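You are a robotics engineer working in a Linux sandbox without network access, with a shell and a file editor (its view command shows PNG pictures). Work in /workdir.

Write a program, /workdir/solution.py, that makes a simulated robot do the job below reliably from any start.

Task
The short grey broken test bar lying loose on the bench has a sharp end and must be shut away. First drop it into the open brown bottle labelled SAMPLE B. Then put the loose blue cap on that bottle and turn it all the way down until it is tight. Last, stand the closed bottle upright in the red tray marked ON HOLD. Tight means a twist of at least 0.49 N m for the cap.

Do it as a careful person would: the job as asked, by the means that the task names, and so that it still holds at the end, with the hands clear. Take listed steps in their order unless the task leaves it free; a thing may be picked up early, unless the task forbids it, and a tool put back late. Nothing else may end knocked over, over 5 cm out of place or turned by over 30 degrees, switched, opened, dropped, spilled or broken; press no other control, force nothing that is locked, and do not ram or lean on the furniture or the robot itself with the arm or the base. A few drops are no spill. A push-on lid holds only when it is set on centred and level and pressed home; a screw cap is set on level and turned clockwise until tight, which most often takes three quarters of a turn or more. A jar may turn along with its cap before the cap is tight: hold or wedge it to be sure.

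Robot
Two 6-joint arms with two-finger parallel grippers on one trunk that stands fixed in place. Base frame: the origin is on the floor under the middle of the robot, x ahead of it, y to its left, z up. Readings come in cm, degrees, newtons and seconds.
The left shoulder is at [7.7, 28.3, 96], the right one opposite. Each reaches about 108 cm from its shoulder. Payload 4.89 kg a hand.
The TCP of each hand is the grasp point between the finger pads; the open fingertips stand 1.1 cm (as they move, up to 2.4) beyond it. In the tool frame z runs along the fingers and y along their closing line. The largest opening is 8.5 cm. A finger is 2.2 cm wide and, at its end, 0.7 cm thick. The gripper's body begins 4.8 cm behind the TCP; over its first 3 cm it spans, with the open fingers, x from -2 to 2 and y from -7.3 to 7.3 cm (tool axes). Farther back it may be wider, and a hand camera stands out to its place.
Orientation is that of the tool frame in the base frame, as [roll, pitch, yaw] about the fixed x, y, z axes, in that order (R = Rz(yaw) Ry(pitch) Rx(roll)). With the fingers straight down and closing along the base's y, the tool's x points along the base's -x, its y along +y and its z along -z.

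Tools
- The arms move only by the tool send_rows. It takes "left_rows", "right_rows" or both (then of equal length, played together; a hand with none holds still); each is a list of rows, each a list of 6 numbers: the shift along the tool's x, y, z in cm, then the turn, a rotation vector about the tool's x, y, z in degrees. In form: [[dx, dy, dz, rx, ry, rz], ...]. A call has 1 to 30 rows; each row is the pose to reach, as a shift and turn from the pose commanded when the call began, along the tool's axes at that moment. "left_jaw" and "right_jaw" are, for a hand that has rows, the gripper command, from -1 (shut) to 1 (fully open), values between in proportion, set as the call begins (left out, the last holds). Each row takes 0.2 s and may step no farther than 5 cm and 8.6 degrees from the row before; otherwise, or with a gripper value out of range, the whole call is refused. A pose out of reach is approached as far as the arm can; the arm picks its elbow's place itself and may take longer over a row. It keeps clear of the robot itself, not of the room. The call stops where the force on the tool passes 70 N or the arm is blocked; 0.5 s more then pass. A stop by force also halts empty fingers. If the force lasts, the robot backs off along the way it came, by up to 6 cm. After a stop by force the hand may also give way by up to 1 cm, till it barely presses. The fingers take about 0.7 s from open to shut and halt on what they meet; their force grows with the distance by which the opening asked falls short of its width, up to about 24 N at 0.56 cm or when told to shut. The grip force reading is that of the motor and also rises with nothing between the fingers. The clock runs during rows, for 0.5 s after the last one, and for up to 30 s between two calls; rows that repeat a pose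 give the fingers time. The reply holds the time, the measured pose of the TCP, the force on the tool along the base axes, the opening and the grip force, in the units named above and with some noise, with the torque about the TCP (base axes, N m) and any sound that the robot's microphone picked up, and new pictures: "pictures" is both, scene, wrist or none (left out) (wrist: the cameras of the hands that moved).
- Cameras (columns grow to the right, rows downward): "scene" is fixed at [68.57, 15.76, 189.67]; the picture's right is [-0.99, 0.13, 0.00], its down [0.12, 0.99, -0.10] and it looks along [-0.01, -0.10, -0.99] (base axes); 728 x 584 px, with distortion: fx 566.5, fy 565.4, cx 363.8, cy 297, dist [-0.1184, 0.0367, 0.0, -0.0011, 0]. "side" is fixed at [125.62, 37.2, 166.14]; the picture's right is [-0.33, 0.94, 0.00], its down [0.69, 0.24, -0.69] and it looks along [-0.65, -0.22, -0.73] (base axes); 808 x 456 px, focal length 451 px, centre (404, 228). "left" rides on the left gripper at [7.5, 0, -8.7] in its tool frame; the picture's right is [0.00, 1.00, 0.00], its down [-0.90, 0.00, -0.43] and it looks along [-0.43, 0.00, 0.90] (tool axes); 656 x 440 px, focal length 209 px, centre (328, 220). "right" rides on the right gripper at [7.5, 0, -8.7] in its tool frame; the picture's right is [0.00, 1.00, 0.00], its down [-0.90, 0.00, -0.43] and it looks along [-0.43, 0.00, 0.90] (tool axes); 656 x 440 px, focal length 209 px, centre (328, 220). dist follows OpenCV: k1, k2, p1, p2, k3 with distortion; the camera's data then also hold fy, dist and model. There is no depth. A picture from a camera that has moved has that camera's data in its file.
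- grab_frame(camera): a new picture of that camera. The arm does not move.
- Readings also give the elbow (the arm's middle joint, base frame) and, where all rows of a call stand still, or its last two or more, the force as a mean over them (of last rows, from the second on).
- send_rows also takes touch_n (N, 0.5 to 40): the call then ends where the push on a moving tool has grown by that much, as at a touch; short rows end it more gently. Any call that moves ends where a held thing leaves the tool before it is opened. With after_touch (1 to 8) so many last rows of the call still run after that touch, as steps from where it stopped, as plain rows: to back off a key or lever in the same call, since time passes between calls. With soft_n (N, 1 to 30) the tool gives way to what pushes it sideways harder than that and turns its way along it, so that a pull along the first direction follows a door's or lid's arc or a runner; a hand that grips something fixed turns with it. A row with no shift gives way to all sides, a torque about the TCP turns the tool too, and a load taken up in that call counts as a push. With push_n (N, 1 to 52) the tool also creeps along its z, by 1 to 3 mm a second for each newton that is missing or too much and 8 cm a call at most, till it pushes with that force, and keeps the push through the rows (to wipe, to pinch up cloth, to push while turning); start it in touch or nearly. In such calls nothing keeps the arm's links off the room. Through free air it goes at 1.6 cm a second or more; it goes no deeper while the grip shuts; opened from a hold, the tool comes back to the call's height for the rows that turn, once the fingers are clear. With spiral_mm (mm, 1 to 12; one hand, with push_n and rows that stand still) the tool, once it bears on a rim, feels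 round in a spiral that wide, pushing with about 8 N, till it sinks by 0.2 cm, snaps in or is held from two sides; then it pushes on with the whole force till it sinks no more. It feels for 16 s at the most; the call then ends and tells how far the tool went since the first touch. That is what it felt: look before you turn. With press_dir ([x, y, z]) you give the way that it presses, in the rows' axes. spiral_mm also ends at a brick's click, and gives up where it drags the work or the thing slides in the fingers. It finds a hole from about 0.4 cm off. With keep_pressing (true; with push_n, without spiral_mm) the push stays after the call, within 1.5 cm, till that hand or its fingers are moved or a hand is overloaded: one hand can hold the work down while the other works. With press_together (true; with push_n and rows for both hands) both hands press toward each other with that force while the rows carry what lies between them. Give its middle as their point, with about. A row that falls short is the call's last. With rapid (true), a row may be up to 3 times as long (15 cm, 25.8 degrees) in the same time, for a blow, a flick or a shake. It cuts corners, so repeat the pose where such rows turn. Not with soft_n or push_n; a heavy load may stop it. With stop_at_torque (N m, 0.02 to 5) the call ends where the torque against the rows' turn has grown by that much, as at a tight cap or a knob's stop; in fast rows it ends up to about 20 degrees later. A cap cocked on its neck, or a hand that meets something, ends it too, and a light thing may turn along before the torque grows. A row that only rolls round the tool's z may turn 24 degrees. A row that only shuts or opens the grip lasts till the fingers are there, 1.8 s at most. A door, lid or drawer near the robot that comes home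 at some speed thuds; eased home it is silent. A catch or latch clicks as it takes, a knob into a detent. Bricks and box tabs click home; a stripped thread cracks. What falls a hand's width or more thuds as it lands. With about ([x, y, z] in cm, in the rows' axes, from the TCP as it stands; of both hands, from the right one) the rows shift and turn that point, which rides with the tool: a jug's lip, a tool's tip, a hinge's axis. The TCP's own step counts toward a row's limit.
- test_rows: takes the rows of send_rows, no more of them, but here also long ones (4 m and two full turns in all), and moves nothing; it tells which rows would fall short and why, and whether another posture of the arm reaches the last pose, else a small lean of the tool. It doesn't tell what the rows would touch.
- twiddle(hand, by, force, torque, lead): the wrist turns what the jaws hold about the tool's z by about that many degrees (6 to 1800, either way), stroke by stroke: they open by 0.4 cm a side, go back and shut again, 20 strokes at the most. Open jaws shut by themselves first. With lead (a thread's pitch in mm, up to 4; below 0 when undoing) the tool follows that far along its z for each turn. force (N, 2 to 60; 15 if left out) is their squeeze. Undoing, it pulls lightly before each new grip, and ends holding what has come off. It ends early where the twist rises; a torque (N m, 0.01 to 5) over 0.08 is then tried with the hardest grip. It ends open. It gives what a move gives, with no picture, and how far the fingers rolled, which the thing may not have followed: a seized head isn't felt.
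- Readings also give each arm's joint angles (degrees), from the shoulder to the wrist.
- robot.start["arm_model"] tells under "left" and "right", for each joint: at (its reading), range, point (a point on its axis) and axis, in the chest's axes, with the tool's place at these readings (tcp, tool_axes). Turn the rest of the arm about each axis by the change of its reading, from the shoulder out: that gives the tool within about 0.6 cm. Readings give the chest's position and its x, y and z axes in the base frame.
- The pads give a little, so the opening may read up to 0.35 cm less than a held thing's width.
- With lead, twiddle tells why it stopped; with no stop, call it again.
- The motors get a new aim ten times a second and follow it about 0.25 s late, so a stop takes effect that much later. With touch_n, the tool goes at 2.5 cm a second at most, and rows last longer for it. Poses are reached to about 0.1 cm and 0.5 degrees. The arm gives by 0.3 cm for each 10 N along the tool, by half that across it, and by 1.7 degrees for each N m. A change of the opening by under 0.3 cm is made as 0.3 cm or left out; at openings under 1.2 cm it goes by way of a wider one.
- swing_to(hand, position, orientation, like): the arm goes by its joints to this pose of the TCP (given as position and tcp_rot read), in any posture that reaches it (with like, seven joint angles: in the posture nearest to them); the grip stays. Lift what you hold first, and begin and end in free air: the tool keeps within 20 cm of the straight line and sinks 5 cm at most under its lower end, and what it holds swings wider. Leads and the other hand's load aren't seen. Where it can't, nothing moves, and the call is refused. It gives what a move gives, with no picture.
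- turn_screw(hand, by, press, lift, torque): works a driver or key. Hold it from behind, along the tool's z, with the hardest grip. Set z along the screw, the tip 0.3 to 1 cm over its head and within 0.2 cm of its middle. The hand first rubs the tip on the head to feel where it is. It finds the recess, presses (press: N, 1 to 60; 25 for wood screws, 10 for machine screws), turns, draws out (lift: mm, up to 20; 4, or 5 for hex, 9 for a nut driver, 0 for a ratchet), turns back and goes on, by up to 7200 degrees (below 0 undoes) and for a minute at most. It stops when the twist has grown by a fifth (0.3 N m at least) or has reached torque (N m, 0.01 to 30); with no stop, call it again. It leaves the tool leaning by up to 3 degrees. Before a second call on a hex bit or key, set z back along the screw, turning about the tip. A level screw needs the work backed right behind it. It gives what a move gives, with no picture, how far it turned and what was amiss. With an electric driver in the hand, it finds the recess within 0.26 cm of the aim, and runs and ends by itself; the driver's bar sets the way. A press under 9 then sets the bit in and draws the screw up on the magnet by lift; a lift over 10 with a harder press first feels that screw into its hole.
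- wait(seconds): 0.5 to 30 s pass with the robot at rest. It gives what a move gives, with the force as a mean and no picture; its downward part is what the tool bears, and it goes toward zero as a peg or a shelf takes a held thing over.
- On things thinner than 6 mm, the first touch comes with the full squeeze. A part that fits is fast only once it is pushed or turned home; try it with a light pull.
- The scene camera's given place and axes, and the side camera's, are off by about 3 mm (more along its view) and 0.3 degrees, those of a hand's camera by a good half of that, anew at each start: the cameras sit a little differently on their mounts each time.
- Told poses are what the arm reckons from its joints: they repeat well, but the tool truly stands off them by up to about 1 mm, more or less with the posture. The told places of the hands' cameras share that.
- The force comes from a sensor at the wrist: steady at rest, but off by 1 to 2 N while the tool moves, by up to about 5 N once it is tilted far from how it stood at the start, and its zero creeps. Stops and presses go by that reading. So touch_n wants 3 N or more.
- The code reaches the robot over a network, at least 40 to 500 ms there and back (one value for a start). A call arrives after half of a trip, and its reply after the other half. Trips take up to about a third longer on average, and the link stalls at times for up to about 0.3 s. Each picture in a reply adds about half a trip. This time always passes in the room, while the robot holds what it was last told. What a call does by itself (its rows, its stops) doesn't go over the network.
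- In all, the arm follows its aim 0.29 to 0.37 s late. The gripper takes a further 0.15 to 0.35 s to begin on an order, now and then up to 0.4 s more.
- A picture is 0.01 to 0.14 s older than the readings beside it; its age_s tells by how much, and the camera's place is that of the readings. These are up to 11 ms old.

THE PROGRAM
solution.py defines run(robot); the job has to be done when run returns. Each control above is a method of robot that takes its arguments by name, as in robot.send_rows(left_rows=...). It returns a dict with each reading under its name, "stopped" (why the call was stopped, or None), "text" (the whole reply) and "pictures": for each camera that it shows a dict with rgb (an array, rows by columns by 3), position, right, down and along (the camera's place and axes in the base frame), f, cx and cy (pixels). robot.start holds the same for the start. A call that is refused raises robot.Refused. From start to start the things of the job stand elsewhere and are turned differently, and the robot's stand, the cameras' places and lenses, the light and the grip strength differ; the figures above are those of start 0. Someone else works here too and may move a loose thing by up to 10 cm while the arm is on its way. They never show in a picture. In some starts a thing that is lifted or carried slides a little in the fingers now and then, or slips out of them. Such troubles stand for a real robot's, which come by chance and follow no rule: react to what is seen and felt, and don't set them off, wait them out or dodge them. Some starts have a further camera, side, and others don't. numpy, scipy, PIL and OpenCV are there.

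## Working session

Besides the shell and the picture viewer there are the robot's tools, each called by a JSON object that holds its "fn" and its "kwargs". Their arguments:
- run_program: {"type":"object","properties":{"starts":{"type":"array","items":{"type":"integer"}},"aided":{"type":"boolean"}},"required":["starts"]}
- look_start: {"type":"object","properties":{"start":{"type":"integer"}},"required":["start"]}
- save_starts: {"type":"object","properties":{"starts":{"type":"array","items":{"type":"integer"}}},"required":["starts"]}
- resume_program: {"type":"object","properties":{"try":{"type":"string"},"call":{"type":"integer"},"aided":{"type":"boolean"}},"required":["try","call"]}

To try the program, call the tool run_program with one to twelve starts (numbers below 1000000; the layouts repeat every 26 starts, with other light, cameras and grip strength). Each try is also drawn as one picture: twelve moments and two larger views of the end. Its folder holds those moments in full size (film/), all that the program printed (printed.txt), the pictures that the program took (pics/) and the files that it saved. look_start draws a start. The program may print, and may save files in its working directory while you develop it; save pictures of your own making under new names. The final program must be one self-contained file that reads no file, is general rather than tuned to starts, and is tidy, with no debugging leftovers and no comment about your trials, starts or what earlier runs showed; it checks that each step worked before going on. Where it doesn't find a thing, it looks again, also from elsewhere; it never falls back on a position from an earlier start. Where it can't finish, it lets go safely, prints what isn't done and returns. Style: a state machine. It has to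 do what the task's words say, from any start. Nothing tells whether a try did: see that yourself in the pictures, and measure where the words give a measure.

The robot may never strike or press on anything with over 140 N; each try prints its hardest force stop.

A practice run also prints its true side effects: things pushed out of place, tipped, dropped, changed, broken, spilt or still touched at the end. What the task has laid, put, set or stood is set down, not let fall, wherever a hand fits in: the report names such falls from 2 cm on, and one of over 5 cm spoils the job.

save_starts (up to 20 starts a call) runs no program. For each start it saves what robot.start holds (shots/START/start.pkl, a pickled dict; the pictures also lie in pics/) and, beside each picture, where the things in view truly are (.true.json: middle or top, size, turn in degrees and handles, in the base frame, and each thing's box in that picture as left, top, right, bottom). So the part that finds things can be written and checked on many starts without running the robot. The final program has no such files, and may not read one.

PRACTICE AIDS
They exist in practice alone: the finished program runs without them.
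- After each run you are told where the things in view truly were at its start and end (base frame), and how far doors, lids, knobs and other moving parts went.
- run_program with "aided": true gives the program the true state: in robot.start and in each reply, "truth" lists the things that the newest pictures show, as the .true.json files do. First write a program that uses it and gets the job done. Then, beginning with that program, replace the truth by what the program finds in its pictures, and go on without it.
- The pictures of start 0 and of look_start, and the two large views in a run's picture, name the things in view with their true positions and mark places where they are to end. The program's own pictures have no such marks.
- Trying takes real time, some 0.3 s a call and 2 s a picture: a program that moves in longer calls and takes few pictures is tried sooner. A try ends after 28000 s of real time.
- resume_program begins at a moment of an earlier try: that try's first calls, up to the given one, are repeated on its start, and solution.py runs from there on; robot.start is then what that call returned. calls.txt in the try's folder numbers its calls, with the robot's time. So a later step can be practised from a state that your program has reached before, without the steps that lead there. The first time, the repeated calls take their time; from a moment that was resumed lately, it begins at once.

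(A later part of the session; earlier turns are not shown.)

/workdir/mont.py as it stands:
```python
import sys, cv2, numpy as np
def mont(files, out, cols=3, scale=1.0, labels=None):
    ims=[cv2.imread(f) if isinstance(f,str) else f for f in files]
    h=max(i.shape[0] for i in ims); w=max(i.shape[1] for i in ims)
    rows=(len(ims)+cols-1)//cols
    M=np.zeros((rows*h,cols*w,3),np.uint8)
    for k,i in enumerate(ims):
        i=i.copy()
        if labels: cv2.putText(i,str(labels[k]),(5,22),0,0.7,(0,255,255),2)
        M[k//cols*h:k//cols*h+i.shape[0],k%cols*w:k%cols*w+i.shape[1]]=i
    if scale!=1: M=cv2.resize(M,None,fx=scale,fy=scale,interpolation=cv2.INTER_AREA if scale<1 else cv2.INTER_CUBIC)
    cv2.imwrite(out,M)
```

```bash
cd /workdir && sed -n 1,330p src/d_job.py
```

```text
# ---------------------------------------------------------------- planning

BAR_DEPTH = 4.6                      # how far the bar is put into the bottle before it is let go
TRAY_HOVER = 4.7                     # how high the bottle is carried over the tray's floor
WORK_PLACE = np.array([74.0, 0.0])   # where both hands have the easiest reach

Taking = collections.namedtuple("Taking", "hand grip azimuth")
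# To bring a thing, standing or lying, to a place where suits() holds.
Remedy = collections.namedtuple("Remedy", "kind suits lying", defaults=(None, False))


def first_good(options):
    """Of (merit, plan) pairs in order of preference, the first good plan, else the best one, else None."""
    fallback = (-np.inf, None)
    for merit, plan in options:
        if merit > 1.7:
            return plan
        fallback = max(fallback, (merit, plan), key=lambda pair: pair[0])
    return fallback[1]


class Planner:
    """Chooses hands, grips and places. A method gives None where there is no way."""

    def __init__(self, rig, room):
        self.rig, self.room = rig, room

    def hands_for(self, thing):
        return sorted(self.rig.hands, key=lambda hand: apart(hand.arm.base, thing.middle))

    def insertion(self, hand, grip):
        bottle = self.room.things["bottle"]
        return self.room.approach(hand, grip, bar_over(bottle, BAR_DEPTH), skip="bottle", lift=BAR_DEPTH + 3)

    def bar_taking(self):
        """How to take the bar so that it can be put into the bottle."""
        bar = self.room.things["bar"]

        def options():
            for grip, hand in itertools.product(DROP_GRIPS, self.hands_for(bar)):
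                pick = self.room.approach(hand, grip, bar, lift=10)
                if pick and self.insertion(hand, grip):
                    yield pick[0], Taking(hand, grip, pick[1])

        return first_good(options())

    def watch_pose(self, watcher, azimuth):
        """Where a hand's camera sees the bottle's mouth from the side, as against that azimuth."""
        for distance, angle in itertools.product((15, 22, 30, 40), (90, 105, 70, 120, 55)):
            pose = Grip(MOUTH + 3, 48, distance).pose(self.room.things["bottle"], azimuth - watcher.arm.side * angle)
            if self.room.clearance(watcher, pose, OPEN) > 4.0:
                return pose
        raise Setback("the free hand cannot get a view of the bottle")

    def sweep(self, capper):
        """All the room that a hand needs to put the cap on and turn it."""
        seated = cap_over(self.room.things["bottle"], CAP_SEAT)
        poses = [capper.downward(SCREW_GRIP.pose(seated, 0, back)[0], left)
                 for back in (-0.5, 6.0) for left in range(WOUND, 0, -40)]
        return None if None in poses else np.vstack([capper.spheres(pose, SCREW_GRIP.opening) for pose in poses])

    def capping(self):
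        """How one hand holds the bottle and the other takes the cap, if that is still loose."""
        bottle, cap = self.room.things["bottle"], self.room.things.get("cap")

        def options():
            for capper in self.hands_for(cap or bottle):
                holder, needed = capper.other, self.sweep(capper)
                pick = self.room.approach(capper, SCREW_GRIP, cap, lift=15) if cap else (np.inf, None)
                if needed is None or pick is None:
                    continue
                if cap:
                    needed = np.vstack([needed, capper.spheres(SCREW_GRIP.pose(cap, pick[1]), SCREW_GRIP.opening)])
                for grip in HOLD_GRIPS:
                    hold = self.room.approach(holder, grip, bottle, others=needed)
                    if hold:
                        plan = Taking(holder, grip, hold[1]), Taking(capper, SCREW_GRIP, pick[1])
                        yield min(pick[0], hold[0]), plan

        return first_good(options())

    def transfer(self, thing, grips, targets):
        """How to take a thing so that it can be brought to the first of the targets that allows it."""
        picks = [(hand, grip, self.room.approach(hand, grip, thing, lift=TRAY_HOVER))
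                 for grip in grips for hand in self.hands_for(thing)]
        picks = [(hand, grip, pick) for hand, grip, pick in picks if pick]

        def options():
            for target in targets:
                for hand, grip, pick in picks:
                    put = self.room.approach(hand, grip, target, lift=TRAY_HOVER)
                    if put:
                        yield min(pick[0], put[0]), (Taking(hand, grip, pick[1]), target)

        return first_good(options()) if picks else None

    def tray_places(self):
        """The closed bottle in the tray: in its middle, or nearer if the reach is short."""
        tray = self.room.tray
        places = [tray.middle + distance * unit((hand.arm.base - tray.middle) * [1, 1, 0])
                  for distance in (1.0, 2.0) for hand in self.hands_for(tray)]
        return [Round.standing(CAPPED, x, y, Tray.FLOOR) for x, y, _ in [tray.middle] + places]

    def storing(self):
        return self.transfer(self.room.things["bottle"], BOTTLE_GRIPS, self.tray_places())

    def bench_places(self, thing, near, lying):
        places = self.room.free_places(thing.kind, near, 11.0)[:40:2]
        if lying:
            return [Round.lying(thing.profile, x, y, azimuth) for x, y in places for azimuth in (270, 90, 0, 180)]
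        return [Round.standing(thing.profile, x, y) for x, y in places]

    def better_places(self, remedy):
        """Places on the bench where the thing would suit."""
        things = self.room.things
        thing = things[remedy.kind]
        for target in self.bench_places(thing, WORK_PLACE, remedy.lying):
            things[remedy.kind] = target
            good = remedy.suits is None or remedy.suits()
            things[remedy.kind] = thing
            if good:
                yield target

    def rearrangement(self, remedies):
        """How to carry out the first of the remedies that can be carried out."""
        grips = {"bottle": BOTTLE_GRIPS + HOLD_GRIPS + LYING_GRIPS, "cap": CAP_GRIPS, "bar": BAR_GRIPS}
        for remedy in remedies:
            if remedy.kind in self.room.things:
                places = itertools.islice(self.better_places(remedy), 12 if remedy.lying else 6)
                plan = self.transfer(self.room.things[remedy.kind], grips[remedy.kind], places)
                if plan:
                    return plan
        return None


# ---------------------------------------------------------------- the job

TIGHT = 0.49                         # the twist that the task asks for
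TWIST_AIM = 0.68                     # leaves a margin for friction and the sensor's error
LOOKOUTS = ((78.0, 18.0), (78.0, -18.0), (70.0, 45.0), (70.0, -45.0), (88.0, 10.0))


class State(enum.Enum):
    SURVEY = enum.auto()
    CHOOSE = enum.auto()
    TAKE_BAR = enum.auto()
    AIM_BAR = enum.auto()
    DROP_BAR = enum.auto()
    INSPECT_BOTTLE = enum.auto()
    HOLD_BOTTLE = enum.auto()
    TAKE_CAP = enum.auto()
    SET_CAP = enum.auto()
    GRIP_CAP = enum.auto()
    TURN_CAP = enum.auto()
    TAKE_BOTTLE = enum.auto()
    STORE_BOTTLE = enum.auto()
    REARRANGE = enum.auto()
    PUT_DOWN = enum.auto()
    RECOVER = enum.auto()
    GIVE_UP = enum.auto()
    REPORT = enum.auto()


class Job:
    """The state machine: each state is the method of its name and returns the next state."""

    MOST_VISITS = 18                 # of any one state

    def __init__(self, robot):
        self.rig, self.room = Rig(robot), Room()
        self.planner = Planner(self.rig, self.room)
        self.things = self.room.things
        self.plan = None
        self.bar_in = False          # believed to be in the bottle
        self.bar_dropped = False     # let go inside the mouth
        self.bar_sought = False      # looked for all over the bench in vain
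        self.bar_seen = False        # seen in the bottle
        self.cap_on = self.tight = self.stored = False
        self.turned = 0.0            # how far the cap has been turned on
        self.refuted = []            # things as they seemed from afar, but not from near by
        self.load_setbacks = 0       # since the load was lifted

    def run(self):
        state, visits = State.SURVEY, collections.Counter()
        while state:
            visits[state] += 1
            state = state if visits[state] <= self.MOST_VISITS else State.GIVE_UP
            state = self.attempt(getattr(self, state.name.lower()))

    def attempt(self, step):
        """Do a step. Whatever goes wrong in it, the hands are then brought to safety."""
        try:
            return step()
        except Exception as trouble:
            print(f"Setback in {step.__name__}: {trouble}.")
            return State.RECOVER

    # -- looking

    def park(self):
        for hand in self.rig.upper_first:
            if not hand.grip and not alike(hand.pose, hand.rest, 1.0, 5.0):
                try:
                    self.room.travel(hand, hand.rest, OPEN)
                except Setback:
                    for either in (hand.other, hand):
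                        self.room.edge_away(either)
                    raise

    def views(self):
        """Pictures of the bench from one place after another."""
        for camera in self.rig.fixed_cameras + [hand.name for hand in self.rig.hands if hand.load]:
            yield self.rig.view(camera)
        for x, y in LOOKOUTS:
            place = np.array([x, y, BENCH + 34.0])
            hand = min(self.rig.hands, key=lambda hand: (bool(hand.load), apart(hand.arm.base, place)))
            pose = place, tool_axes(azimuth_of(place - hand.arm.base), 10)
            self.park()
            if self.room.clearance(hand, pose, OPEN) > 6.0:
                self.room.travel(hand, pose, OPEN)
                yield self.rig.view(hand.name)

    def missing(self, found):
        wanted = ["tray", "bottle"] + ["cap"] * (not self.cap_on) + ["bar"] * (not self.bar_in)
        held = self.rig.carrier and self.rig.carrier.load.kind
        return [kind for kind in wanted if kind != held and not found.get(kind)]

    def believable(self, thing):
        """The thing, unless looks from near by have twice shown that it is not there."""
        refuted = [other for other in self.refuted if thing and other.kind == thing.kind
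                   and apart(other.middle, thing.middle) < 1.0 and other.axis @ thing.axis > cos(20)]
        return thing if len(refuted) < 2 else None

    def search(self, plan, found):
        """Add what a picture shows of the missing things to those found."""
        clear_view = not found and not self.rig.carrier
        found["tray"] = found.get("tray") or find_tray(plan)
        if found["tray"] and (clear_view or not self.room.bench):
            self.room.bench = Bench(plan, found["tray"])
        bench = self.room.bench
        if not bench:
            return
        if "bottle" in self.missing(found):
            bottle = found["bottle"] = self.believable(find_bottle(plan, bench, CAPPED if self.cap_on else BOTTLE))
            if bottle and self.bar_seen and not self.tight and not self.rig.carrier:
                self.cap_on = wears_cap(plan.view, bottle)
                found["bottle"] = Round(CAPPED if self.cap_on else BOTTLE, bottle.base, bottle.axis)
        if found.get("bottle"):
            plan.view.cover(found["bottle"])
        for kind, find in (("cap", find_cap), ("bar", find_bar)):
            if kind in self.missing(found):
                found[kind] = self.believable(find(plan, bench))

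    def survey(self):
        """Clear the view and find all that the job still needs."""
        self.park()
        found = {}
        for view in self.views():
            self.search(Plan(view), found)
            if not self.missing(found):
                break
        self.park()
        missing = self.missing(found)
        found = {kind: thing for kind, thing in found.items() if thing and not (kind == "cap" and self.cap_on)}
        if found:
            self.room.bench.discount(found.values())
        cap, known = found.get("cap"), self.things.get("cap")
        if cap and known and apart(cap.middle, known.middle) < 2.0:      # its posture shows better from near by
            found["cap"] = known.moved((cap.middle - known.middle) * [1, 1, 0], np.eye(3))
        self.room.tray = found.pop("tray", self.room.tray)
        if missing == ["bar"] and not self.refuted:                      # it may be in the bottle
            self.bar_in = self.bar_sought = True
            missing = []
        if not missing:
            self.things.clear()
        self.things.update(found)
        if not missing:
            return State.CHOOSE
        self.refuted.clear()
        if self.rig.carrier:
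            return State.PUT_DOWN
        raise Setback("I do not find the " + " or the ".join(missing))

    def note(self, kind, thing):
        """Take over what a look from near by has shown."""
        if thing is None:
            self.refuted.append(self.things[kind])
            raise Setback(f"the {kind} is not where it was")
        former, self.things[kind] = self.things[kind], thing
        if thing.axis @ former.axis < cos(35):
            raise Setback(f"the {kind} lies another way than it seemed from afar")
        return thing

    def mind_bottle(self, hand):
        """Before a hand goes down, make sure that the bottle has not been moved."""
        bottle, missed = self.things["bottle"], False
        for camera in [hand.name] + self.rig.fixed_cameras:
            view = self.rig.view(camera)
            if in_sight(view, bottle):
                if refit(view, bottle):
                    return
                missed = True
        if missed:
            raise Setback("the bottle is not where it was")

    # -- deciding

    def choose(self):
        if self.rig.carrier:
            return self.go_on_with(self.rig.carrier)
        planner, bottle, cap = self.planner, self.things["bottle"], self.things.get("cap")
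        self.stored = self.tight and bottle.upright and self.room.tray.inset(bottle.base) > bottle.radius - 0.6
        if self.stored:
            return State.REPORT
        if not bottle.upright:
            return self.stand_up("bottle")
        if self.tight:
            return self.decide(State.TAKE_BOTTLE, planner.storing, Remedy("bottle", planner.storing))
        if not self.bar_in:
            suits = planner.bar_taking
            return self.decide(State.TAKE_BAR, suits, Remedy("bottle", lambda: suits() and planner.capping()),
                               Remedy("bottle", suits), Remedy("bar", suits, lying=True), Remedy("cap", suits),
                               Remedy("bar", lying=True))
        if cap and not cap.upright:
            return self.stand_up("cap")
        suits = planner.capping
        return self.decide(State.INSPECT_BOTTLE, suits, Remedy("bottle", suits), Remedy("cap", suits), Remedy("cap"))
```

```bash
cd /workdir && sed -n 330,630p src/d_job.py; cat build.sh; cat src/*tail* 2>/dev/null | head -80; ls src dev
```

```text
    def stand_up(self, kind):
        """Right an overturned thing; failing that, first lay it so that it can be righted."""
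        righting = functools.partial(self.planner.rearrangement, [Remedy(kind)])
        return self.decide(State.REARRANGE, righting, Remedy(kind, righting, lying=True))

    def decide(self, state, planning, *remedies):
        """Go on to the state if there is a plan for it, else first move something. Narrow gaps come last."""
        sure = [remedy for remedy in remedies if remedy.suits]
        for self.room.least, choices in ((Room.SAFE, sure), (Room.NARROW, [*remedies, Remedy("bottle")])):
            plan = planning()
            self.plan = plan or self.planner.rearrangement(choices)
            if self.plan:
                return state if plan else State.REARRANGE
        raise Setback("no hand can get at the things as they lie")

    def go_on_with(self, hand):
        """After a setback with a load in hand: try once more, or put it down to take it anew."""
        if self.load_setbacks < 2:
            if hand.load.kind == "bottle" and self.tight:
                return State.STORE_BOTTLE
            if hand.grip in DROP_GRIPS and self.things["bottle"].upright and self.planner.insertion(hand, hand.grip):
                return State.AIM_BAR
        return State.PUT_DOWN

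    # -- handling

    def take(self, taking, kind, measured=None):
        """Come at a thing, look at it from near by and close the fingers on it."""
        hand, grip, azimuth = taking
        over, down = self.room.way(hand, grip.pose(self.things[kind], azimuth, grip.stand_off), grip.opening)
        hand.go(over, grip.opening)
        if not hand.other.grip:
            self.mind_bottle(hand)
        hand.go(down)
        self.room.failed.append(grip.pose(self.things[kind], azimuth))
        thing = self.note(kind, refit(self.rig.view(hand.name), self.things[kind]))
        if measured and apart(thing.middle, measured.middle) < 1.4:
            thing = self.things[kind] = measured
        hand.move(grip.pose(thing, azimuth, grip.stand_off - 1.5))
        self.close_in(hand, grip, grip.pose(thing, azimuth))
        self.room.failed.pop()
        position, axes = hand.pose
        self.things[kind] = thing.moved(axes[:, 1] * ((position - thing.at(grip.station)) @ axes[:, 1]), np.eye(3))

    def close_in(self, hand, grip, goal):
        """Feel the last stretch to a thing and close the fingers on it."""
        if hand.feel(goal):
            if not alike(hand.pose, goal, 0.6, 3.0):
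                hand.draw_back(grip.stand_off)
                raise Setback("the fingers met something on their way")
            hand.draw_back(0.2)
        hand.close_on(grip)

    def pick_up(self, taking, kind):
        hand = taking.hand
        self.take(taking, kind)
        hand.load, self.load_setbacks = self.things.pop(kind).seen_from(*hand.pose), 0
        hand.go(line(hand.pose, shifted(hand.pose, UP), 0.5))

    def standing_pose(self, targets):
        """The pose that stands the load on the first of the places that it can get to."""
        hand = self.rig.carrier
        for target in targets:
            put = self.room.approach(hand, hand.grip, target, lift=TRAY_HOVER)
            if put:
                return placing(hand.load, target, hand.grip.pose(target, put[1])[1])
        raise Setback(f"the {hand.load.kind} cannot be brought to its place")

    def set_down(self, pose, height, slack=np.inf):
        """Bring the load that high over its place, lower it till it is borne, and let go."""
        hand = self.rig.carrier
        kind = hand.load.kind
        self.room.travel(hand, shifted(pose, UP * height))
        if not hand.feel(shifted(pose, -1.5 * UP)):
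            raise Setback(f"nothing bears the {kind}")
        if hand.pose[0][2] > pose[0][2] + slack:
            raise Setback(f"the {kind} met something on the way down")
        self.things[kind] = hand.load.moved(*pose)
        hand.let_go()

    def rearrange(self):
        taking, target = self.plan
        self.pick_up(taking, target.kind)
        self.set_down(self.standing_pose([target]), 1.8)
        return State.SURVEY

    def put_down(self):
        thing = self.rig.carrier.carried
        standing, lying = (self.planner.bench_places(thing, thing.middle, lying) for lying in (False, True))
        self.set_down(self.standing_pose(lying if thing.kind == "bar" else standing + lying), 3.0)
        return State.SURVEY

    # -- the bar

    def take_bar(self):
        self.pick_up(self.plan, "bar")
        return State.AIM_BAR

    def bar_pose(self, depth, axes):
        """The pose with these axes in which the bar reaches that far through the middle of the mouth."""
        return self.things["bottle"].at(MOUTH) - axes @ self.rig.carrier.load.at(BAR_LENGTH - depth), axes

    def aim_bar(self):
        """Bring the bar up to the mouth, tip down, while the other hand's camera measures both from the side."""
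        hand = self.rig.carrier
        watcher, azimuth = hand.other, self.planner.insertion(hand, hand.grip)[1]
        axes = hand.grip.pose(bar_over(self.things["bottle"], 0), azimuth)[1]
        self.room.travel(hand, shifted(self.bar_pose(-3.5, axes), -7.0 * heading(azimuth)))
        self.room.travel(watcher, self.planner.watch_pose(watcher, azimuth), OPEN)
        before, first_place = self.rig.view(watcher.name), hand.pose[0]
        self.note("bottle", triangulate([self.rig.view(hand.name), before], self.things["bottle"]))
        hand.move(shifted(self.bar_pose(-3.5, axes), -3.5 * heading(azimuth)))
        position, axes = hand.pose
        after = self.rig.view(watcher.name)
        bar = find_held_bar(before, after, position - first_place, hand.carried, hand.grip.station, axes)
        if bar is None:
            raise Setback("I cannot make out the bar between the fingers")
        hand.load = bar.seen_from(position, axes)
        if bar.axis[2] > -cos(17):
            self.load_setbacks += 1
            raise Setback("the bar has turned in the fingers")
        hand.move(shifted(self.bar_pose(-2.0, axes), -2.0 * heading(azimuth)))
        hand.move(self.bar_pose(-1.5, axes))
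        return State.DROP_BAR

    def drop_bar(self):
        """Let go only once the bar is well inside the neck and the bottle has not been pushed."""
        hand = self.rig.carrier
        over, inside = hand.pose, self.bar_pose(BAR_DEPTH, hand.pose[1])
        blocked = hand.feel(inside, 3.5) and not alike(hand.pose, inside, 0.6, 5.0)
        if blocked or not refit(self.rig.view(hand.other.name), self.things["bottle"], 0.4):
            hand.move(shifted(over, UP))
            raise Setback("the bar met the bottle")
        self.bar_in = self.bar_dropped = True
        hand.let_go()
        return State.SURVEY

    # -- the cap

    def inspect_bottle(self):
        """Look into the bottle for the bar. Two looks half a turn apart also cancel the camera's error."""
        hand = self.plan[1].hand
        hand.camera_error = np.zeros(3)
        over = self.things["bottle"].at(MOUTH + 5.5)
        self.room.travel(hand, hand.downward(over, WOUND - 225), OPEN)
        places, seen = [], self.cap_on
        for roll_left in (WOUND - 225, WOUND - 45, WOUND - 135, WOUND - 315):
            if seen and len(places) >= 2:
                break
            hand.roll(hand.roll_left - roll_left, 15)
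            view = self.rig.view(hand.name)
            bottle = self.note("bottle", refit(view, self.things["bottle"]))
            places.append((bottle.base, hand.pose[1]))
            seen = seen or shows_bar_inside(view, bottle)
        (first, axes), (second, _) = places[:2]
        if apart(first, second) > 2.0:
            raise Setback("the looks at the bottle disagree")
        hand.camera_error = axes.T @ (first - second) / 2
        self.things["bottle"] = Round(bottle.profile, (first + second) / 2, UP)
        self.bar_seen = seen and (self.bar_seen or not self.cap_on)
        if not seen and not self.bar_sought:
            self.bar_in = False
            raise Setback("I do not see the bar in the bottle")
        self.bar_in = seen or self.bar_dropped
        return State.HOLD_BOTTLE if self.bar_in else State.GIVE_UP

    def hold_bottle(self):
        self.park()
        self.take(self.plan[0], "bottle", measured=self.things["bottle"])
        return State.GRIP_CAP if self.cap_on else State.TAKE_CAP

    def take_cap(self):
        self.pick_up(self.plan[1], "cap")
        return State.SET_CAP

    def set_cap(self):
        """Lower the cap over the neck; where it bears on the rim, feel round for the way down."""
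        hand, bottle = self.rig.carrier, self.things["bottle"]
        axes = hand.downward(bottle.at(MOUTH + 3), WOUND)[1]

        def pose(height):
            return placing(hand.load, cap_over(bottle, height), axes)

        def excess():
            return hand.carried.base[2] - bottle.base[2] - CAP_SEAT

        self.room.travel(hand, pose(MOUTH + 2.0))
        for offset in np.outer([0.0, 0.7, -0.7], heading(self.plan[0].azimuth)):
            hand.move(shifted(pose(MOUTH + 1.5), offset))
            touched = hand.feel(shifted(pose(CAP_SEAT - 0.8), offset), 5.0)
            if touched and excess() > 0.6:
                hand.send([np.zeros(6)] * 3, push_n=8, spiral_mm=8)
            if touched and abs(excess()) < 0.6:
                self.things["bottle"] = Round(CAPPED, bottle.base, UP)
                hand.load, self.cap_on, self.turned = None, True, 0.0
                return State.TURN_CAP
            hand.move(shifted(hand.pose, UP * (MOUTH + 1.5 - CAP_SEAT - excess())))
        raise Setback("the cap does not go over the neck")

    def grip_cap(self):
        """Take the cap on the neck with the wrist wound back. A pinch crosswise first centres a cocked one."""
        hand = self.plan[1].hand
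        place = SCREW_GRIP.pose(cap_over(self.things["bottle"], CAP_SEAT - 0.25), 0)[0]
        if not hand.grip:
            self.room.travel(hand, hand.downward(place + 5.0 * UP, WOUND - 90), OPEN)
            self.close_in(hand, SCREW_GRIP, hand.downward(place, WOUND - 90))
        place[:2] = hand.pose[0][:2]
        hand.release()
        hand.roll(hand.roll_left - WOUND, 18)
        hand.move((place, hand.pose[1]))
        hand.close_on(SCREW_GRIP)
        return State.TURN_CAP

    def turn_cap(self):
        """One stroke of the wrist, in steps that get short as the twist rises."""
        hand = self.plan[1].hand
        self.rig.call("wait", seconds=0.5)
        zero = hand.reading("moment")[2]
        twist = stroke = firm = 0.0
        while twist < TWIST_AIM and firm < 36:
            step = 20.0 if twist < 0.15 else 6.0
            if hand.roll_left < step + 3:
                return State.GRIP_CAP
            hand.roll(step, 5, **({"push_n": 8} if twist < 0.15 else {}))
            twist = hand.reading("moment")[2] - zero
            stroke, self.turned = stroke + step, self.turned + step
            firm += step * (twist > TIGHT + 0.07)
            if twist > 0.3 and self.turned < 150:
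                hand.roll(-stroke, 8)
                self.turned = 150.0
                raise Setback("the cap binds too early")
        self.tight = True
        for hand in self.rig.upper_first:
            hand.let_go()
        return State.SURVEY

    # -- the tray

    def take_bottle(self):
        self.pick_up(self.plan[0], "bottle")
        return State.STORE_BOTTLE

    def store_bottle(self):
        """Carry the bottle low up to the tray and touch the bench there, which tells if it has slid.

        Then check the tray, lift the bottle over the wall and stand it down.
        """
        hand, tray = self.rig.carrier, self.room.tray
        goal = self.standing_pose(self.planner.tray_places())
        way = line((np.r_[hand.pose[0][:2], goal[0][2]], hand.pose[1]), goal, 1.0)
        outside = [shifted(pose, 1.2 * UP) for pose in way if tray.inset(hand.load.moved(*pose).base) < 0]
        clear = [pose for pose in outside if self.room.clearance(hand, pose, load=hand.load) > 2.0]
        if clear:
            self.room.travel(hand, clear[-1])
            if hand.feel(shifted(hand.pose, -3.0 * UP)):
                hand.load = hand.carried.moved(UP * (BENCH - hand.carried.lowest), np.eye(3)).seen_from(*hand.pose)
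        views = [view for view in map(self.rig.view, self.rig.fixed_cameras) if in_sight(view, tray)]
        for view in views:
            view.hide(placed(hand.load.spheres(), *hand.pose) + [0, 0, 0, 0.8])
        if views and not any(refit_tray(view, tray) for view in views):
            raise Setback("the tray is not where it was")
        self.set_down(self.standing_pose(self.planner.tray_places()), TRAY_HOVER, slack=2.0)
        return State.SURVEY

    # -- the end, and what went wrong

    def recover(self):
        """Let go of what stands by itself; a load stays in the hand."""
        self.load_setbacks += 1
        for hand in self.rig.upper_first:
            if hand.grip and not hand.load:
                hand.let_go()
        return State.SURVEY

    def give_up(self):
        self.attempt(self.recover)
        if self.rig.carrier:
            self.attempt(self.put_down)
        self.attempt(self.park)
        return State.REPORT

    def report(self):
        steps = (("put the bar into the bottle", self.bar_seen or (self.bar_in and self.bar_dropped)),
                 ("turn the cap tight", self.tight), ("stand the bottle in the red tray", self.stored))
        for step, done in steps:
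            print(f"{'Done' if done else 'Not done'}: {step}.")
        if self.bar_in and self.bar_dropped and not self.bar_seen:
            print("The bar was let go inside the mouth, but I could not see it in the bottle.")


def run(robot):
    Job(robot).run()
#!/bin/bash
cd /workdir
cat src/a_geometry.py src/b_vision.py src/c_motion.py src/d_job.py > solution.py
for f in "$@"; do cat dev/$f.py >> solution.py; done
python3 -m pyflakes solution.py 2>/dev/null; python3 -c "import ast;ast.parse(open('solution.py').read())"
dev:
arm.py
base.py
cam.py
ed.py
exp.py
fault.py
lib.py
stats.py
t_find.py
t_odd.py
t_plan.py
t_scene.py
tail.py

src:
a_geometry.py
b_vision.py
c_motion.py
d_job.py
```

```bash
cd /workdir && cat dev/tail.py; cat show.sh; ./build.sh tail; ls runs | tail -3
```

```text
# ================= development logging (never in the final program)
import pickle, sys, traceback, builtins
np.set_printoptions(precision=2, suppress=True, linewidth=200)
NAMES = {'pulled bar half': 'bar', 'lab bottle': 'bottle', 'cap': 'cap', 'red hold tray': 'tray'}
LOG = []
LINES = []
TRUE = {}
def print(*a):
    line = ' '.join(str(x) for x in a); LINES.append(line)
    if line.startswith(('Setback', 'Not done', '!', 'The bar')): builtins.print(len(LOG), line[:150])
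def err(kind, thing):
    t = TRUE.get(kind)
    return None if t is None or thing is None else thing.middle - np.array(t['centre'])
_fhb = find_held_bar
def find_held_bar(before, after, shift, bar, station, axes):
    f = _fhb(before, after, shift, bar, station, axes); t = TRUE.get('bar')
    print('   held', len(LOG), 'belief err', err('bar', bar), 'true tilt', t and t['tilt'], 'fit err', err('bar', f), 'fit pitch', f and round(float(np.degrees(np.cross(bar.axis, f.axis) @ axes[:, 1])), 1))
    return f
_rt = refit_tray
def refit_tray(view, tray):
    f = _rt(view, tray)
    j = sys._getframe(2).f_locals.get('self') or sys._getframe(1).f_locals.get('self')
    if j: print('   slid', err('bottle', j.rig.carrier.carried))
    print('   tray', len(LOG), f and f.middle - tray.middle, np.round(view.support(f or tray, 'red'), 2))
    return f
_refit = refit
def refit(view, thing, reach=1.8):
    f = _refit(view, thing, reach); views = [view]
    print('   refit', len(LOG), sys._getframe(1).f_code.co_name, thing.kind, 'err', err(thing.kind, f) if f else 'FAILED', 'was', err(thing.kind, thing), [np.round(v.support(f or thing, cue_for(thing)), 2) for v in views])
    return f
_rwr = right_way_round
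def right_way_round(view, cap):
    f = _rwr(view, cap); t = TRUE.get('cap')
    if not f.upright or t and t['tilt']: print('   hollow', len(LOG), 'axis', f.axis, 'true tilt', t and t.get('tilt'))
    return f
class Dev(Job):
    def __init__(self, robot):
        super().__init__(robot)
        call = self.rig.call
        def logged(control, **a):
            rep = call(control, **a)
            fr = sys._getframe(1); names = []
            while fr and len(names) < 10:
                names.append(fr.f_code.co_name); fr = fr.f_back
            for t in rep.get('truth') or []:
                if t['name'] in NAMES: TRUE[NAMES[t['name']]] = t
            LOG.append(dict(n=len(LOG), control=control, who=names, args={k: v for k, v in a.items() if 'rows' not in k}, readings={k: v for k, v in self.rig.readings.items() if k not in ('pictures', 'truth')},
                            pictures={k: {**v, 'rgb': cv2.imencode('.png', v['rgb'])[1]} for k, v in (rep.get('pictures') or {}).items()}, truth=rep.get('truth'),
                            things={k: (t.profile, t.base, t.axis) for k, t in self.things.items()}, loads={h.name: (h.load.profile, h.load.base, h.load.axis) for h in self.rig.hands if h.load},
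                            tray=self.room.tray and (*self.room.tray.middle[:2], self.room.tray.azimuth)))
            extra = [l for l in rep['text'].split('\n') if l and not l.startswith(('left_', 'right_', 'chest', 'clock')) and 'joints allow' not in l] if control != 'grab_frame' else []
            extra = [l for l in extra if 'changed by as much' not in l]
            if extra: print('   @', len(LOG), self.rig.readings['clock'], [l[:110] for l in extra])
            if 'turn_cap' in names and control == 'send_rows' and 'roll' in names:
                h = self.plan[1].hand
                if h.reading('moment')[2] > 0.14: print('   turn', self.turned, h.pose[0], h.reading('moment'), h.other.reading('moment'), h.reading('gripper_force'))
            return rep
        self.rig.call = logged
    def attempt(self, step):
        print(step.__name__.upper())
        def wrapped():
            try: return step()
            except Setback: raise
            except Exception:
                print('! ' + traceback.format_exc()); raise
        wrapped.__name__ = step.__name__
        return super().attempt(wrapped)
    def survey(self):
        state = super().survey()
        print('   t', self.rig.readings['clock'], 'n', len(LOG), {k: (t.middle.round(1).tolist(), t.axis.round(1).tolist()) for k, t in self.things.items()}, 'tray', self.room.tray.middle[:2], 'cap_on', self.cap_on)
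        return state
    def choose(self):
        state = super().choose()
        def d(p):
            if isinstance(p, Taking): return (p.hand.name, p.grip.slant, p.grip.station, p.azimuth and round(p.azimuth))
            if isinstance(p, Round): return p.middle.round(1).tolist(), p.axis.round(1).tolist()
            return [d(x) for x in p] if p else None
        print('   plan', d(self.plan))
        return state
JOB = Dev
def run(robot):
    try:
        JOB(robot).run()
    finally:
        pickle.dump(LOG, open('log.pkl', 'wb')); open('dev.txt', 'w').write('\n'.join(LINES) + '\n')
#!/bin/bash
# show.sh run pattern
cd /workdir; for d in runs/$1_start*; do echo "== $d"; grep -E "$2" $d/dev.txt | cut -c1-${3:-170} | uniq | head -${4:-40}; done
020_start15
020_start21
020_start7
```

{"fn": "run_program", "kwargs": {"starts": [40,41,42,43,44,45]}}

```text
start 40: the program ran to its end; ended at 257 s after 122 calls; force stops 0; side effects: none; picture: runs/021_start40/film.png
truly, at the start (base frame, cm): pulled bar half middle [75.0, 12.0, 80.8], turned 90.0 degrees; lab bottle middle [85.6, -17.5, 86.8], turned 37.0 degrees; red hold tray middle [104.3, 2.1, 81.5], turned -100.0 degrees; cap middle [77.0, -15.0, 81.3], turned 90.0 degrees
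truly, at the end (base frame, cm): lab bottle middle [104.2, 2.8, 87.2], turned 57.0 degrees; red hold tray middle [104.3, 2.1, 81.5], turned -100.0 degrees
truly, parts that move: third gauging bench drawer slides from 0 (shut) to 380 (open) mm: 0 at the start, 0 to 0 on the way, 0 at the end; fourth gauging bench top drawer slides from 0 (shut) to 380 (open) mm: 0 at the start, 0 to 0 on the way, 0 at the end; fourth gauging bench middle drawer slides from 0 (shut) to 380 (open) mm: 0 at the start, 0 to 0 on the way, 0 at the end

start 41: the program ran to its end; ended at 333 s after 144 calls; force stops 0; side effects: none; picture: runs/021_start41/film.png
truly, at the start (base frame, cm): pulled bar half middle [75.0, 17.0, 80.8], turned 90.0 degrees; lab bottle middle [67.6, -17.2, 86.8], turned 97.0 degrees; red hold tray middle [100.1, 6.1, 81.5], turned 86.0 degrees
truly, at the end (base frame, cm): lab bottle middle [99.9, 6.4, 87.2], turned 103.0 degrees; red hold tray middle [100.1, 6.1, 81.5], turned 86.0 degrees
truly, parts that move: third gauging bench drawer slides from 0 (shut) to 380 (open) mm: 0 at the start, 0 to 0 on the way, 0 at the end; fourth gauging bench top drawer slides from 0 (shut) to 380 (open) mm: 0 at the start, 0 to 0 on the way, 0 at the end; fourth gauging bench middle drawer slides from 0 (shut) to 380 (open) mm: 0 at the start, 0 to 0 on the way, 0 at the end
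19 Setback in aim_bar: I cannot make out the bar between the fingers.
54 Setback in take_cap: the cap lies another way than it seemed from afar.
64 Setback in rearrange: the cap lies another way than it seemed from afar.

start 42: the program ran to its end; ended at 294 s after 130 calls; force stops 0; side effects: none; picture: runs/021_start42/film.png
truly, at the start (base frame, cm): pulled bar half middle [80.0, 17.1, 80.8], turned 90.0 degrees; lab bottle middle [84.7, -18.0, 86.8], turned -176.0 degrees; red hold tray middle [97.0, 11.0, 81.5], turned 166.0 degrees
truly, at the end (base frame, cm): lab bottle middle [96.4, 10.9, 87.2], turned -155.0 degrees; red hold tray middle [97.0, 11.0, 81.5], turned 166.0 degrees
truly, parts that move: third gauging bench drawer slides from 0 (shut) to 380 (open) mm: 0 at the start, 0 to 0 on the way, 0 at the end; fourth gauging bench top drawer slides from 0 (shut) to 380 (open) mm: 0 at the start, 0 to 0 on the way, 0 at the end; fourth gauging bench middle drawer slides from 0 (shut) to 380 (open) mm: 0 at the start, 0 to 0 on the way, 0 at the end
19 Setback in aim_bar: I cannot make out the bar between the fingers.

start 43: the program ran to its end; ended at 226 s after 105 calls; force stops 0; side effects: none; picture: runs/021_start43/film.png
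truly, at the start (base frame, cm): pulled bar half middle [75.0, 22.1, 80.8], turned 90.0 degrees; lab bottle middle [68.5, -1.8, 86.8], turned 14.0 degrees; red hold tray middle [105.1, 14.2, 81.5], turned 15.0 degrees
truly, at the end (base frame, cm): lab bottle middle [104.4, 15.0, 87.2], turned 32.0 degrees; red hold tray middle [105.1, 14.2, 81.5], turned 15.0 degrees
truly, parts that move: third gauging bench drawer slides from 0 (shut) to 380 (open) mm: 0 at the start, 0 to 0 on the way, 0 at the end; fourth gauging bench top drawer slides from 0 (shut) to 380 (open) mm: 0 at the start, 0 to 0 on the way, 0 at the end; fourth gauging bench middle drawer slides from 0 (shut) to 380 (open) mm: 0 at the start, 0 to 0 on the way, 0 at the end

start 44: the program ran to its end; ended at 251 s after 107 calls; force stops 0; side effects: none; picture: runs/021_start44/film.png
truly, at the start (base frame, cm): pulled bar half middle [75.0, 17.0, 80.8], turned 90.0 degrees; lab bottle middle [64.3, -6.8, 86.8], turned 109.0 degrees; red hold tray middle [91.9, 12.3, 81.5], turned -80.0 degrees
truly, at the end (base frame, cm): lab bottle middle [92.7, 12.7, 87.2], turned 109.0 degrees; red hold tray middle [91.9, 12.3, 81.5], turned -80.0 degrees
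truly, parts that move: third gauging bench drawer slides from 0 (shut) to 380 (open) mm: 0 at the start, 0 to 0 on the way, 0 at the end; fourth gauging bench top drawer slides from 0 (shut) to 380 (open) mm: 0 at the start, 0 to 0 on the way, 0 at the end; fourth gauging bench middle drawer slides from 0 (shut) to 380 (open) mm: 0 at the start, 0 to 0 on the way, 0 at the end

start 45: the program ran to its end; ended at 259 s after 120 calls; force stops 0; side effects: none; picture: runs/021_start45/film.png
truly, at the start (base frame, cm): pulled bar half middle [75.0, 12.0, 80.8], turned 90.0 degrees; lab bottle middle [86.1, -20.7, 86.8], turned -93.0 degrees; red hold tray middle [103.5, 6.0, 81.5], turned 24.0 degrees
truly, at the end (base frame, cm): lab bottle middle [103.5, 5.6, 87.2], turned -80.0 degrees; red hold tray middle [103.5, 6.0, 81.5], turned 24.0 degrees
truly, parts that move: third gauging bench drawer slides from 0 (shut) to 380 (open) mm: 0 at the start, 0 to 0 on the way, 0 at the end; fourth gauging bench top drawer slides from 0 (shut) to 380 (open) mm: 0 at the start, 0 to 0 on the way, 0 at the end; fourth gauging bench middle drawer slides from 0 (shut) to 380 (open) mm: 0 at the start, 0 to 0 on the way, 0 at the end
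```

```bash
cd /workdir && cat runs/021_start41/dev.txt | cut -c1-220 | head -90; ls runs/021_start41 runs/021_start41/film; cat dev/lib.py
```

```text
SURVEY
   t 6.0 n 3 {'bottle': ([67.5, -17.3, 86.8], [0.0, 0.0, 1.0]), 'cap': ([76.7, -10.1, 81.3], [0.0, 0.0, 1.0]), 'bar': ([74.7, 17.0, 80.8], [-0.0, -1.0, 0.0])} tray [99.89  6.22] cap_on False
CHOOSE
   plan ('left', 100, 3.4, -20)
TAKE_BAR
   refit 6 mind_bottle bottle err None was None [array([0.82, 1.  ])]
   refit 8 take bar err None was None [array([1., 1.])]
AIM_BAR
   refit 17 triangulate bottle err None was None [array([0.93, 0.35])]
   refit 17 triangulate bottle err None was None [array([0.97, 1.  ])]
   held 19 belief err None true tilt None fit err None fit pitch None
Setback in aim_bar: I cannot make out the bar between the fingers.
RECOVER
SURVEY
   t 46.7 n 21 {'bottle': ([67.5, -17.3, 86.8], [0.0, 0.0, 1.0]), 'cap': ([76.6, -10.1, 81.3], [0.0, 0.0, 1.0])} tray [99.92  6.23] cap_on False
CHOOSE
   plan ('left', 100, 3.4, -20)
AIM_BAR
   refit 25 triangulate bottle err None was None [array([0.95, 0.35])]
   refit 25 triangulate bottle err None was None [array([0.97, 1.  ])]
   held 27 belief err None true tilt None fit err None fit pitch 0.0
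DROP_BAR
   refit 31 drop_bar bottle err None was None [array([0.97, 0.91])]
   @ 32 65.6 ['heard: thud']
SURVEY
   t 76.4 n 36 {'bottle': ([67.5, -17.3, 86.8], [0.0, 0.0, 1.0]), 'cap': ([76.6, -10.1, 81.3], [0.0, 0.0, 1.0])} tray [99.91  6.22] cap_on False
CHOOSE
   plan [('left', 65, 5.6, -44), ('right', 0, 1.3, 170)]
INSPECT_BOTTLE
   refit 39 inspect_bottle bottle err None was None [array([0.98, 1.  ])]
   refit 41 inspect_bottle bottle err None was None [array([0.74, 1.  ])]
HOLD_BOTTLE
   refit 45 mind_bottle bottle err None was None [array([0.96, 0.77])]
   refit 47 take bottle err None was None [array([1., 1.])]
TAKE_CAP
   hollow 54 axis [ 0.98 -0.22  0.  ] true tilt None
   refit 54 take cap err None was None [array([0.78, 1.  ])]
Setback in take_cap: the cap lies another way than it seemed from afar.
RECOVER
SURVEY
   t 139.6 n 60 {'bottle': ([67.5, -17.3, 86.8], [0.0, 0.0, 1.0]), 'cap': ([76.7, -10.1, 82.3], [1.0, -0.2, 0.0])} tray [99.89  6.22] cap_on False
CHOOSE
   plan [('right', 90, 1.3, 24), ([73.0, 0.0, 82.3], [0.0, 1.0, 0.0])]
REARRANGE
   refit 62 mind_bottle bottle err None was None [array([0.91, 1.  ])]
   refit 64 take cap err None was None [array([0.99, 1.  ])]
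Setback in rearrange: the cap lies another way than it seemed from afar.
RECOVER
SURVEY
   t 153.9 n 66 {'bottle': ([67.5, -17.3, 86.8], [0.0, 0.0, 1.0]), 'cap': ([76.6, -10.1, 81.3], [0.0, 0.0, 1.0])} tray [99.9   6.21] cap_on False
CHOOSE
   plan [('left', 65, 5.6, -29), ('right', 0, 1.3, 80)]
INSPECT_BOTTLE
   refit 68 inspect_bottle bottle err None was None [array([0.97, 1.  ])]
   refit 70 inspect_bottle bottle err None was None [array([0.75, 1.  ])]
HOLD_BOTTLE
   refit 74 mind_bottle bottle err None was None [array([0.92, 0.75])]
   refit 76 take bottle err None was None [array([1., 1.])]
TAKE_CAP
   refit 82 take cap err None was None [array([0.93, 1.  ])]
SET_CAP
   @ 90 220.5 ['the right tool went since the first touch: [0.12, 0.0, -1.51]', 'stopped in row 3 (right hand): it sank and bears again, or is held from two sides; the commanded pose is now t']
TURN_CAP
GRIP_CAP
TURN_CAP
   turn 400.0 [ 67.68 -17.21  94.26] [0.13 0.18 0.52] [-0.23  0.16 -0.51] 37.9
   turn 420.0 [ 67.66 -17.22  94.26] [0.3  0.29 0.8 ] [-0.31 -0.04 -0.76] 37.6
SURVEY
   t 289.5 n 126 {'bottle': ([67.5, -17.7, 87.1], [0.0, 0.0, 1.0])} tray [99.89  6.22] cap_on True
CHOOSE
   plan [('right', 55, 7.0, 22), ([99.9, 6.2, 87.5], [0.0, 0.0, 1.0])]
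TAKE_BOTTLE
   refit 128 mind_bottle bottle err None was None [array([0.92, 1.  ])]
   refit 130 take bottle err None was None [array([0.92, 1.  ])]
STORE_BOTTLE
   slid None
   tray 138 [0.03 0.   0.  ] [1. 1.]
SURVEY
   t 332.7 n 144 {'bottle': ([99.7, 6.4, 87.1], [0.0, 0.0, 1.0])} tray [99.92  6.24] cap_on True
CHOOSE
   plan [('right', 55, 7.0, 22), ([99.9, 6.2, 87.5], [0.0, 0.0, 1.0])]
REPORT
Done: put the bar into the bottle.
Done: turn the cap tight.
Done: stand the bottle in the red tray.
runs/021_start41:
calls.txt
dev.txt
film
film.png
log.pkl
pics
printed.txt
solution.py

runs/021_start41/film:
00_0s.png
01_15s.png
02_47s.png
03_66s.png
04_82s.png
05_115s.png
06_140s.png
07_162s.png
08_209s.png
09_260s.png
10_306s.png
11_333s.png
import sys; sys.path.insert(0,'/workdir')
import pickle, time, glob, os
exec(''.join(open(f'/workdir/src/{f}.py').read() for f in ('a_geometry','b_vision','c_motion','d_job')))
from mont import mont
np.set_printoptions(precision=2, suppress=True, linewidth=200)
NAMES = {'pulled bar half': 'bar', 'lab bottle': 'bottle', 'cap': 'cap', 'red hold tray': 'tray'}
def load(p): return pickle.load(open(p+'/log.pkl','rb'))
def pic(e):
    (k,v),=e['pictures'].items()
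    return k,{**v,'rgb':cv2.imdecode(v['rgb'],1)}
def true(e): return {NAMES[t['name']]:t for t in e['truth'] or [] if t['name'] in NAMES}
def pose(e,h):
    r=e['readings']; return np.array(r[h+'_position']),Rotation.from_euler('xyz',r[h+'_tcp_rot'],degrees=True).as_matrix()
def view(e):
    k,p=pic(e)
    sp=[placed(gripper_spheres(round(float(e['readings'][h+'_gripper_width']),1)),*pose(e,h)) for h in ('left','right')]
    return View(p,np.vstack(sp))
def crop(v,P,r=60,z=3,gamma=0.6):
    u=v.project(np.array(P)); im=cv2.getRectSubPix(np.ascontiguousarray(v.picture['rgb'][...,::-1]),(2*r,2*r),(float(u[0]),float(u[1])))
    return cv2.resize((255*(im/255.)**gamma).astype(np.uint8),None,fx=z,fy=z,interpolation=cv2.INTER_CUBIC)
class Still:
    class Refused(Exception): pass
    def __init__(s,st): s.start=st
def rebuild(path,n):
    """A Job in the state of log entry n (bench from the last survey picture)."""
    L=load(path); s=int(path.split('start')[1])%26
    st=pickle.load(open(f'/workdir/shots/{s}/start.pkl','rb')); J=Job(Still(st)); e=L[n]
    J.rig.readings.update(e['readings'])
    sv=[x for x in L[:n+1] if 'scene' in x['pictures'] and 'survey' in x['who']][-1]
    nxt=[x for x in L[sv['n']+1:] if 'survey' not in x['who']]; nxt=nxt[0] if nxt else sv
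    J.room.tray=Tray(*nxt['tray']); p=Plan(view(sv)); J.room.bench=Bench(p,J.room.tray)
    J.room.bench.discount([J.room.tray]+[Round(*t) for t in nxt['things'].values()])
    J.things.update({k:Round(*t) for k,t in e['things'].items()})
    for h in J.rig.hands:
        if h.name in e['loads']: h.load=Round(*e['loads'][h.name])
    return J,L
```

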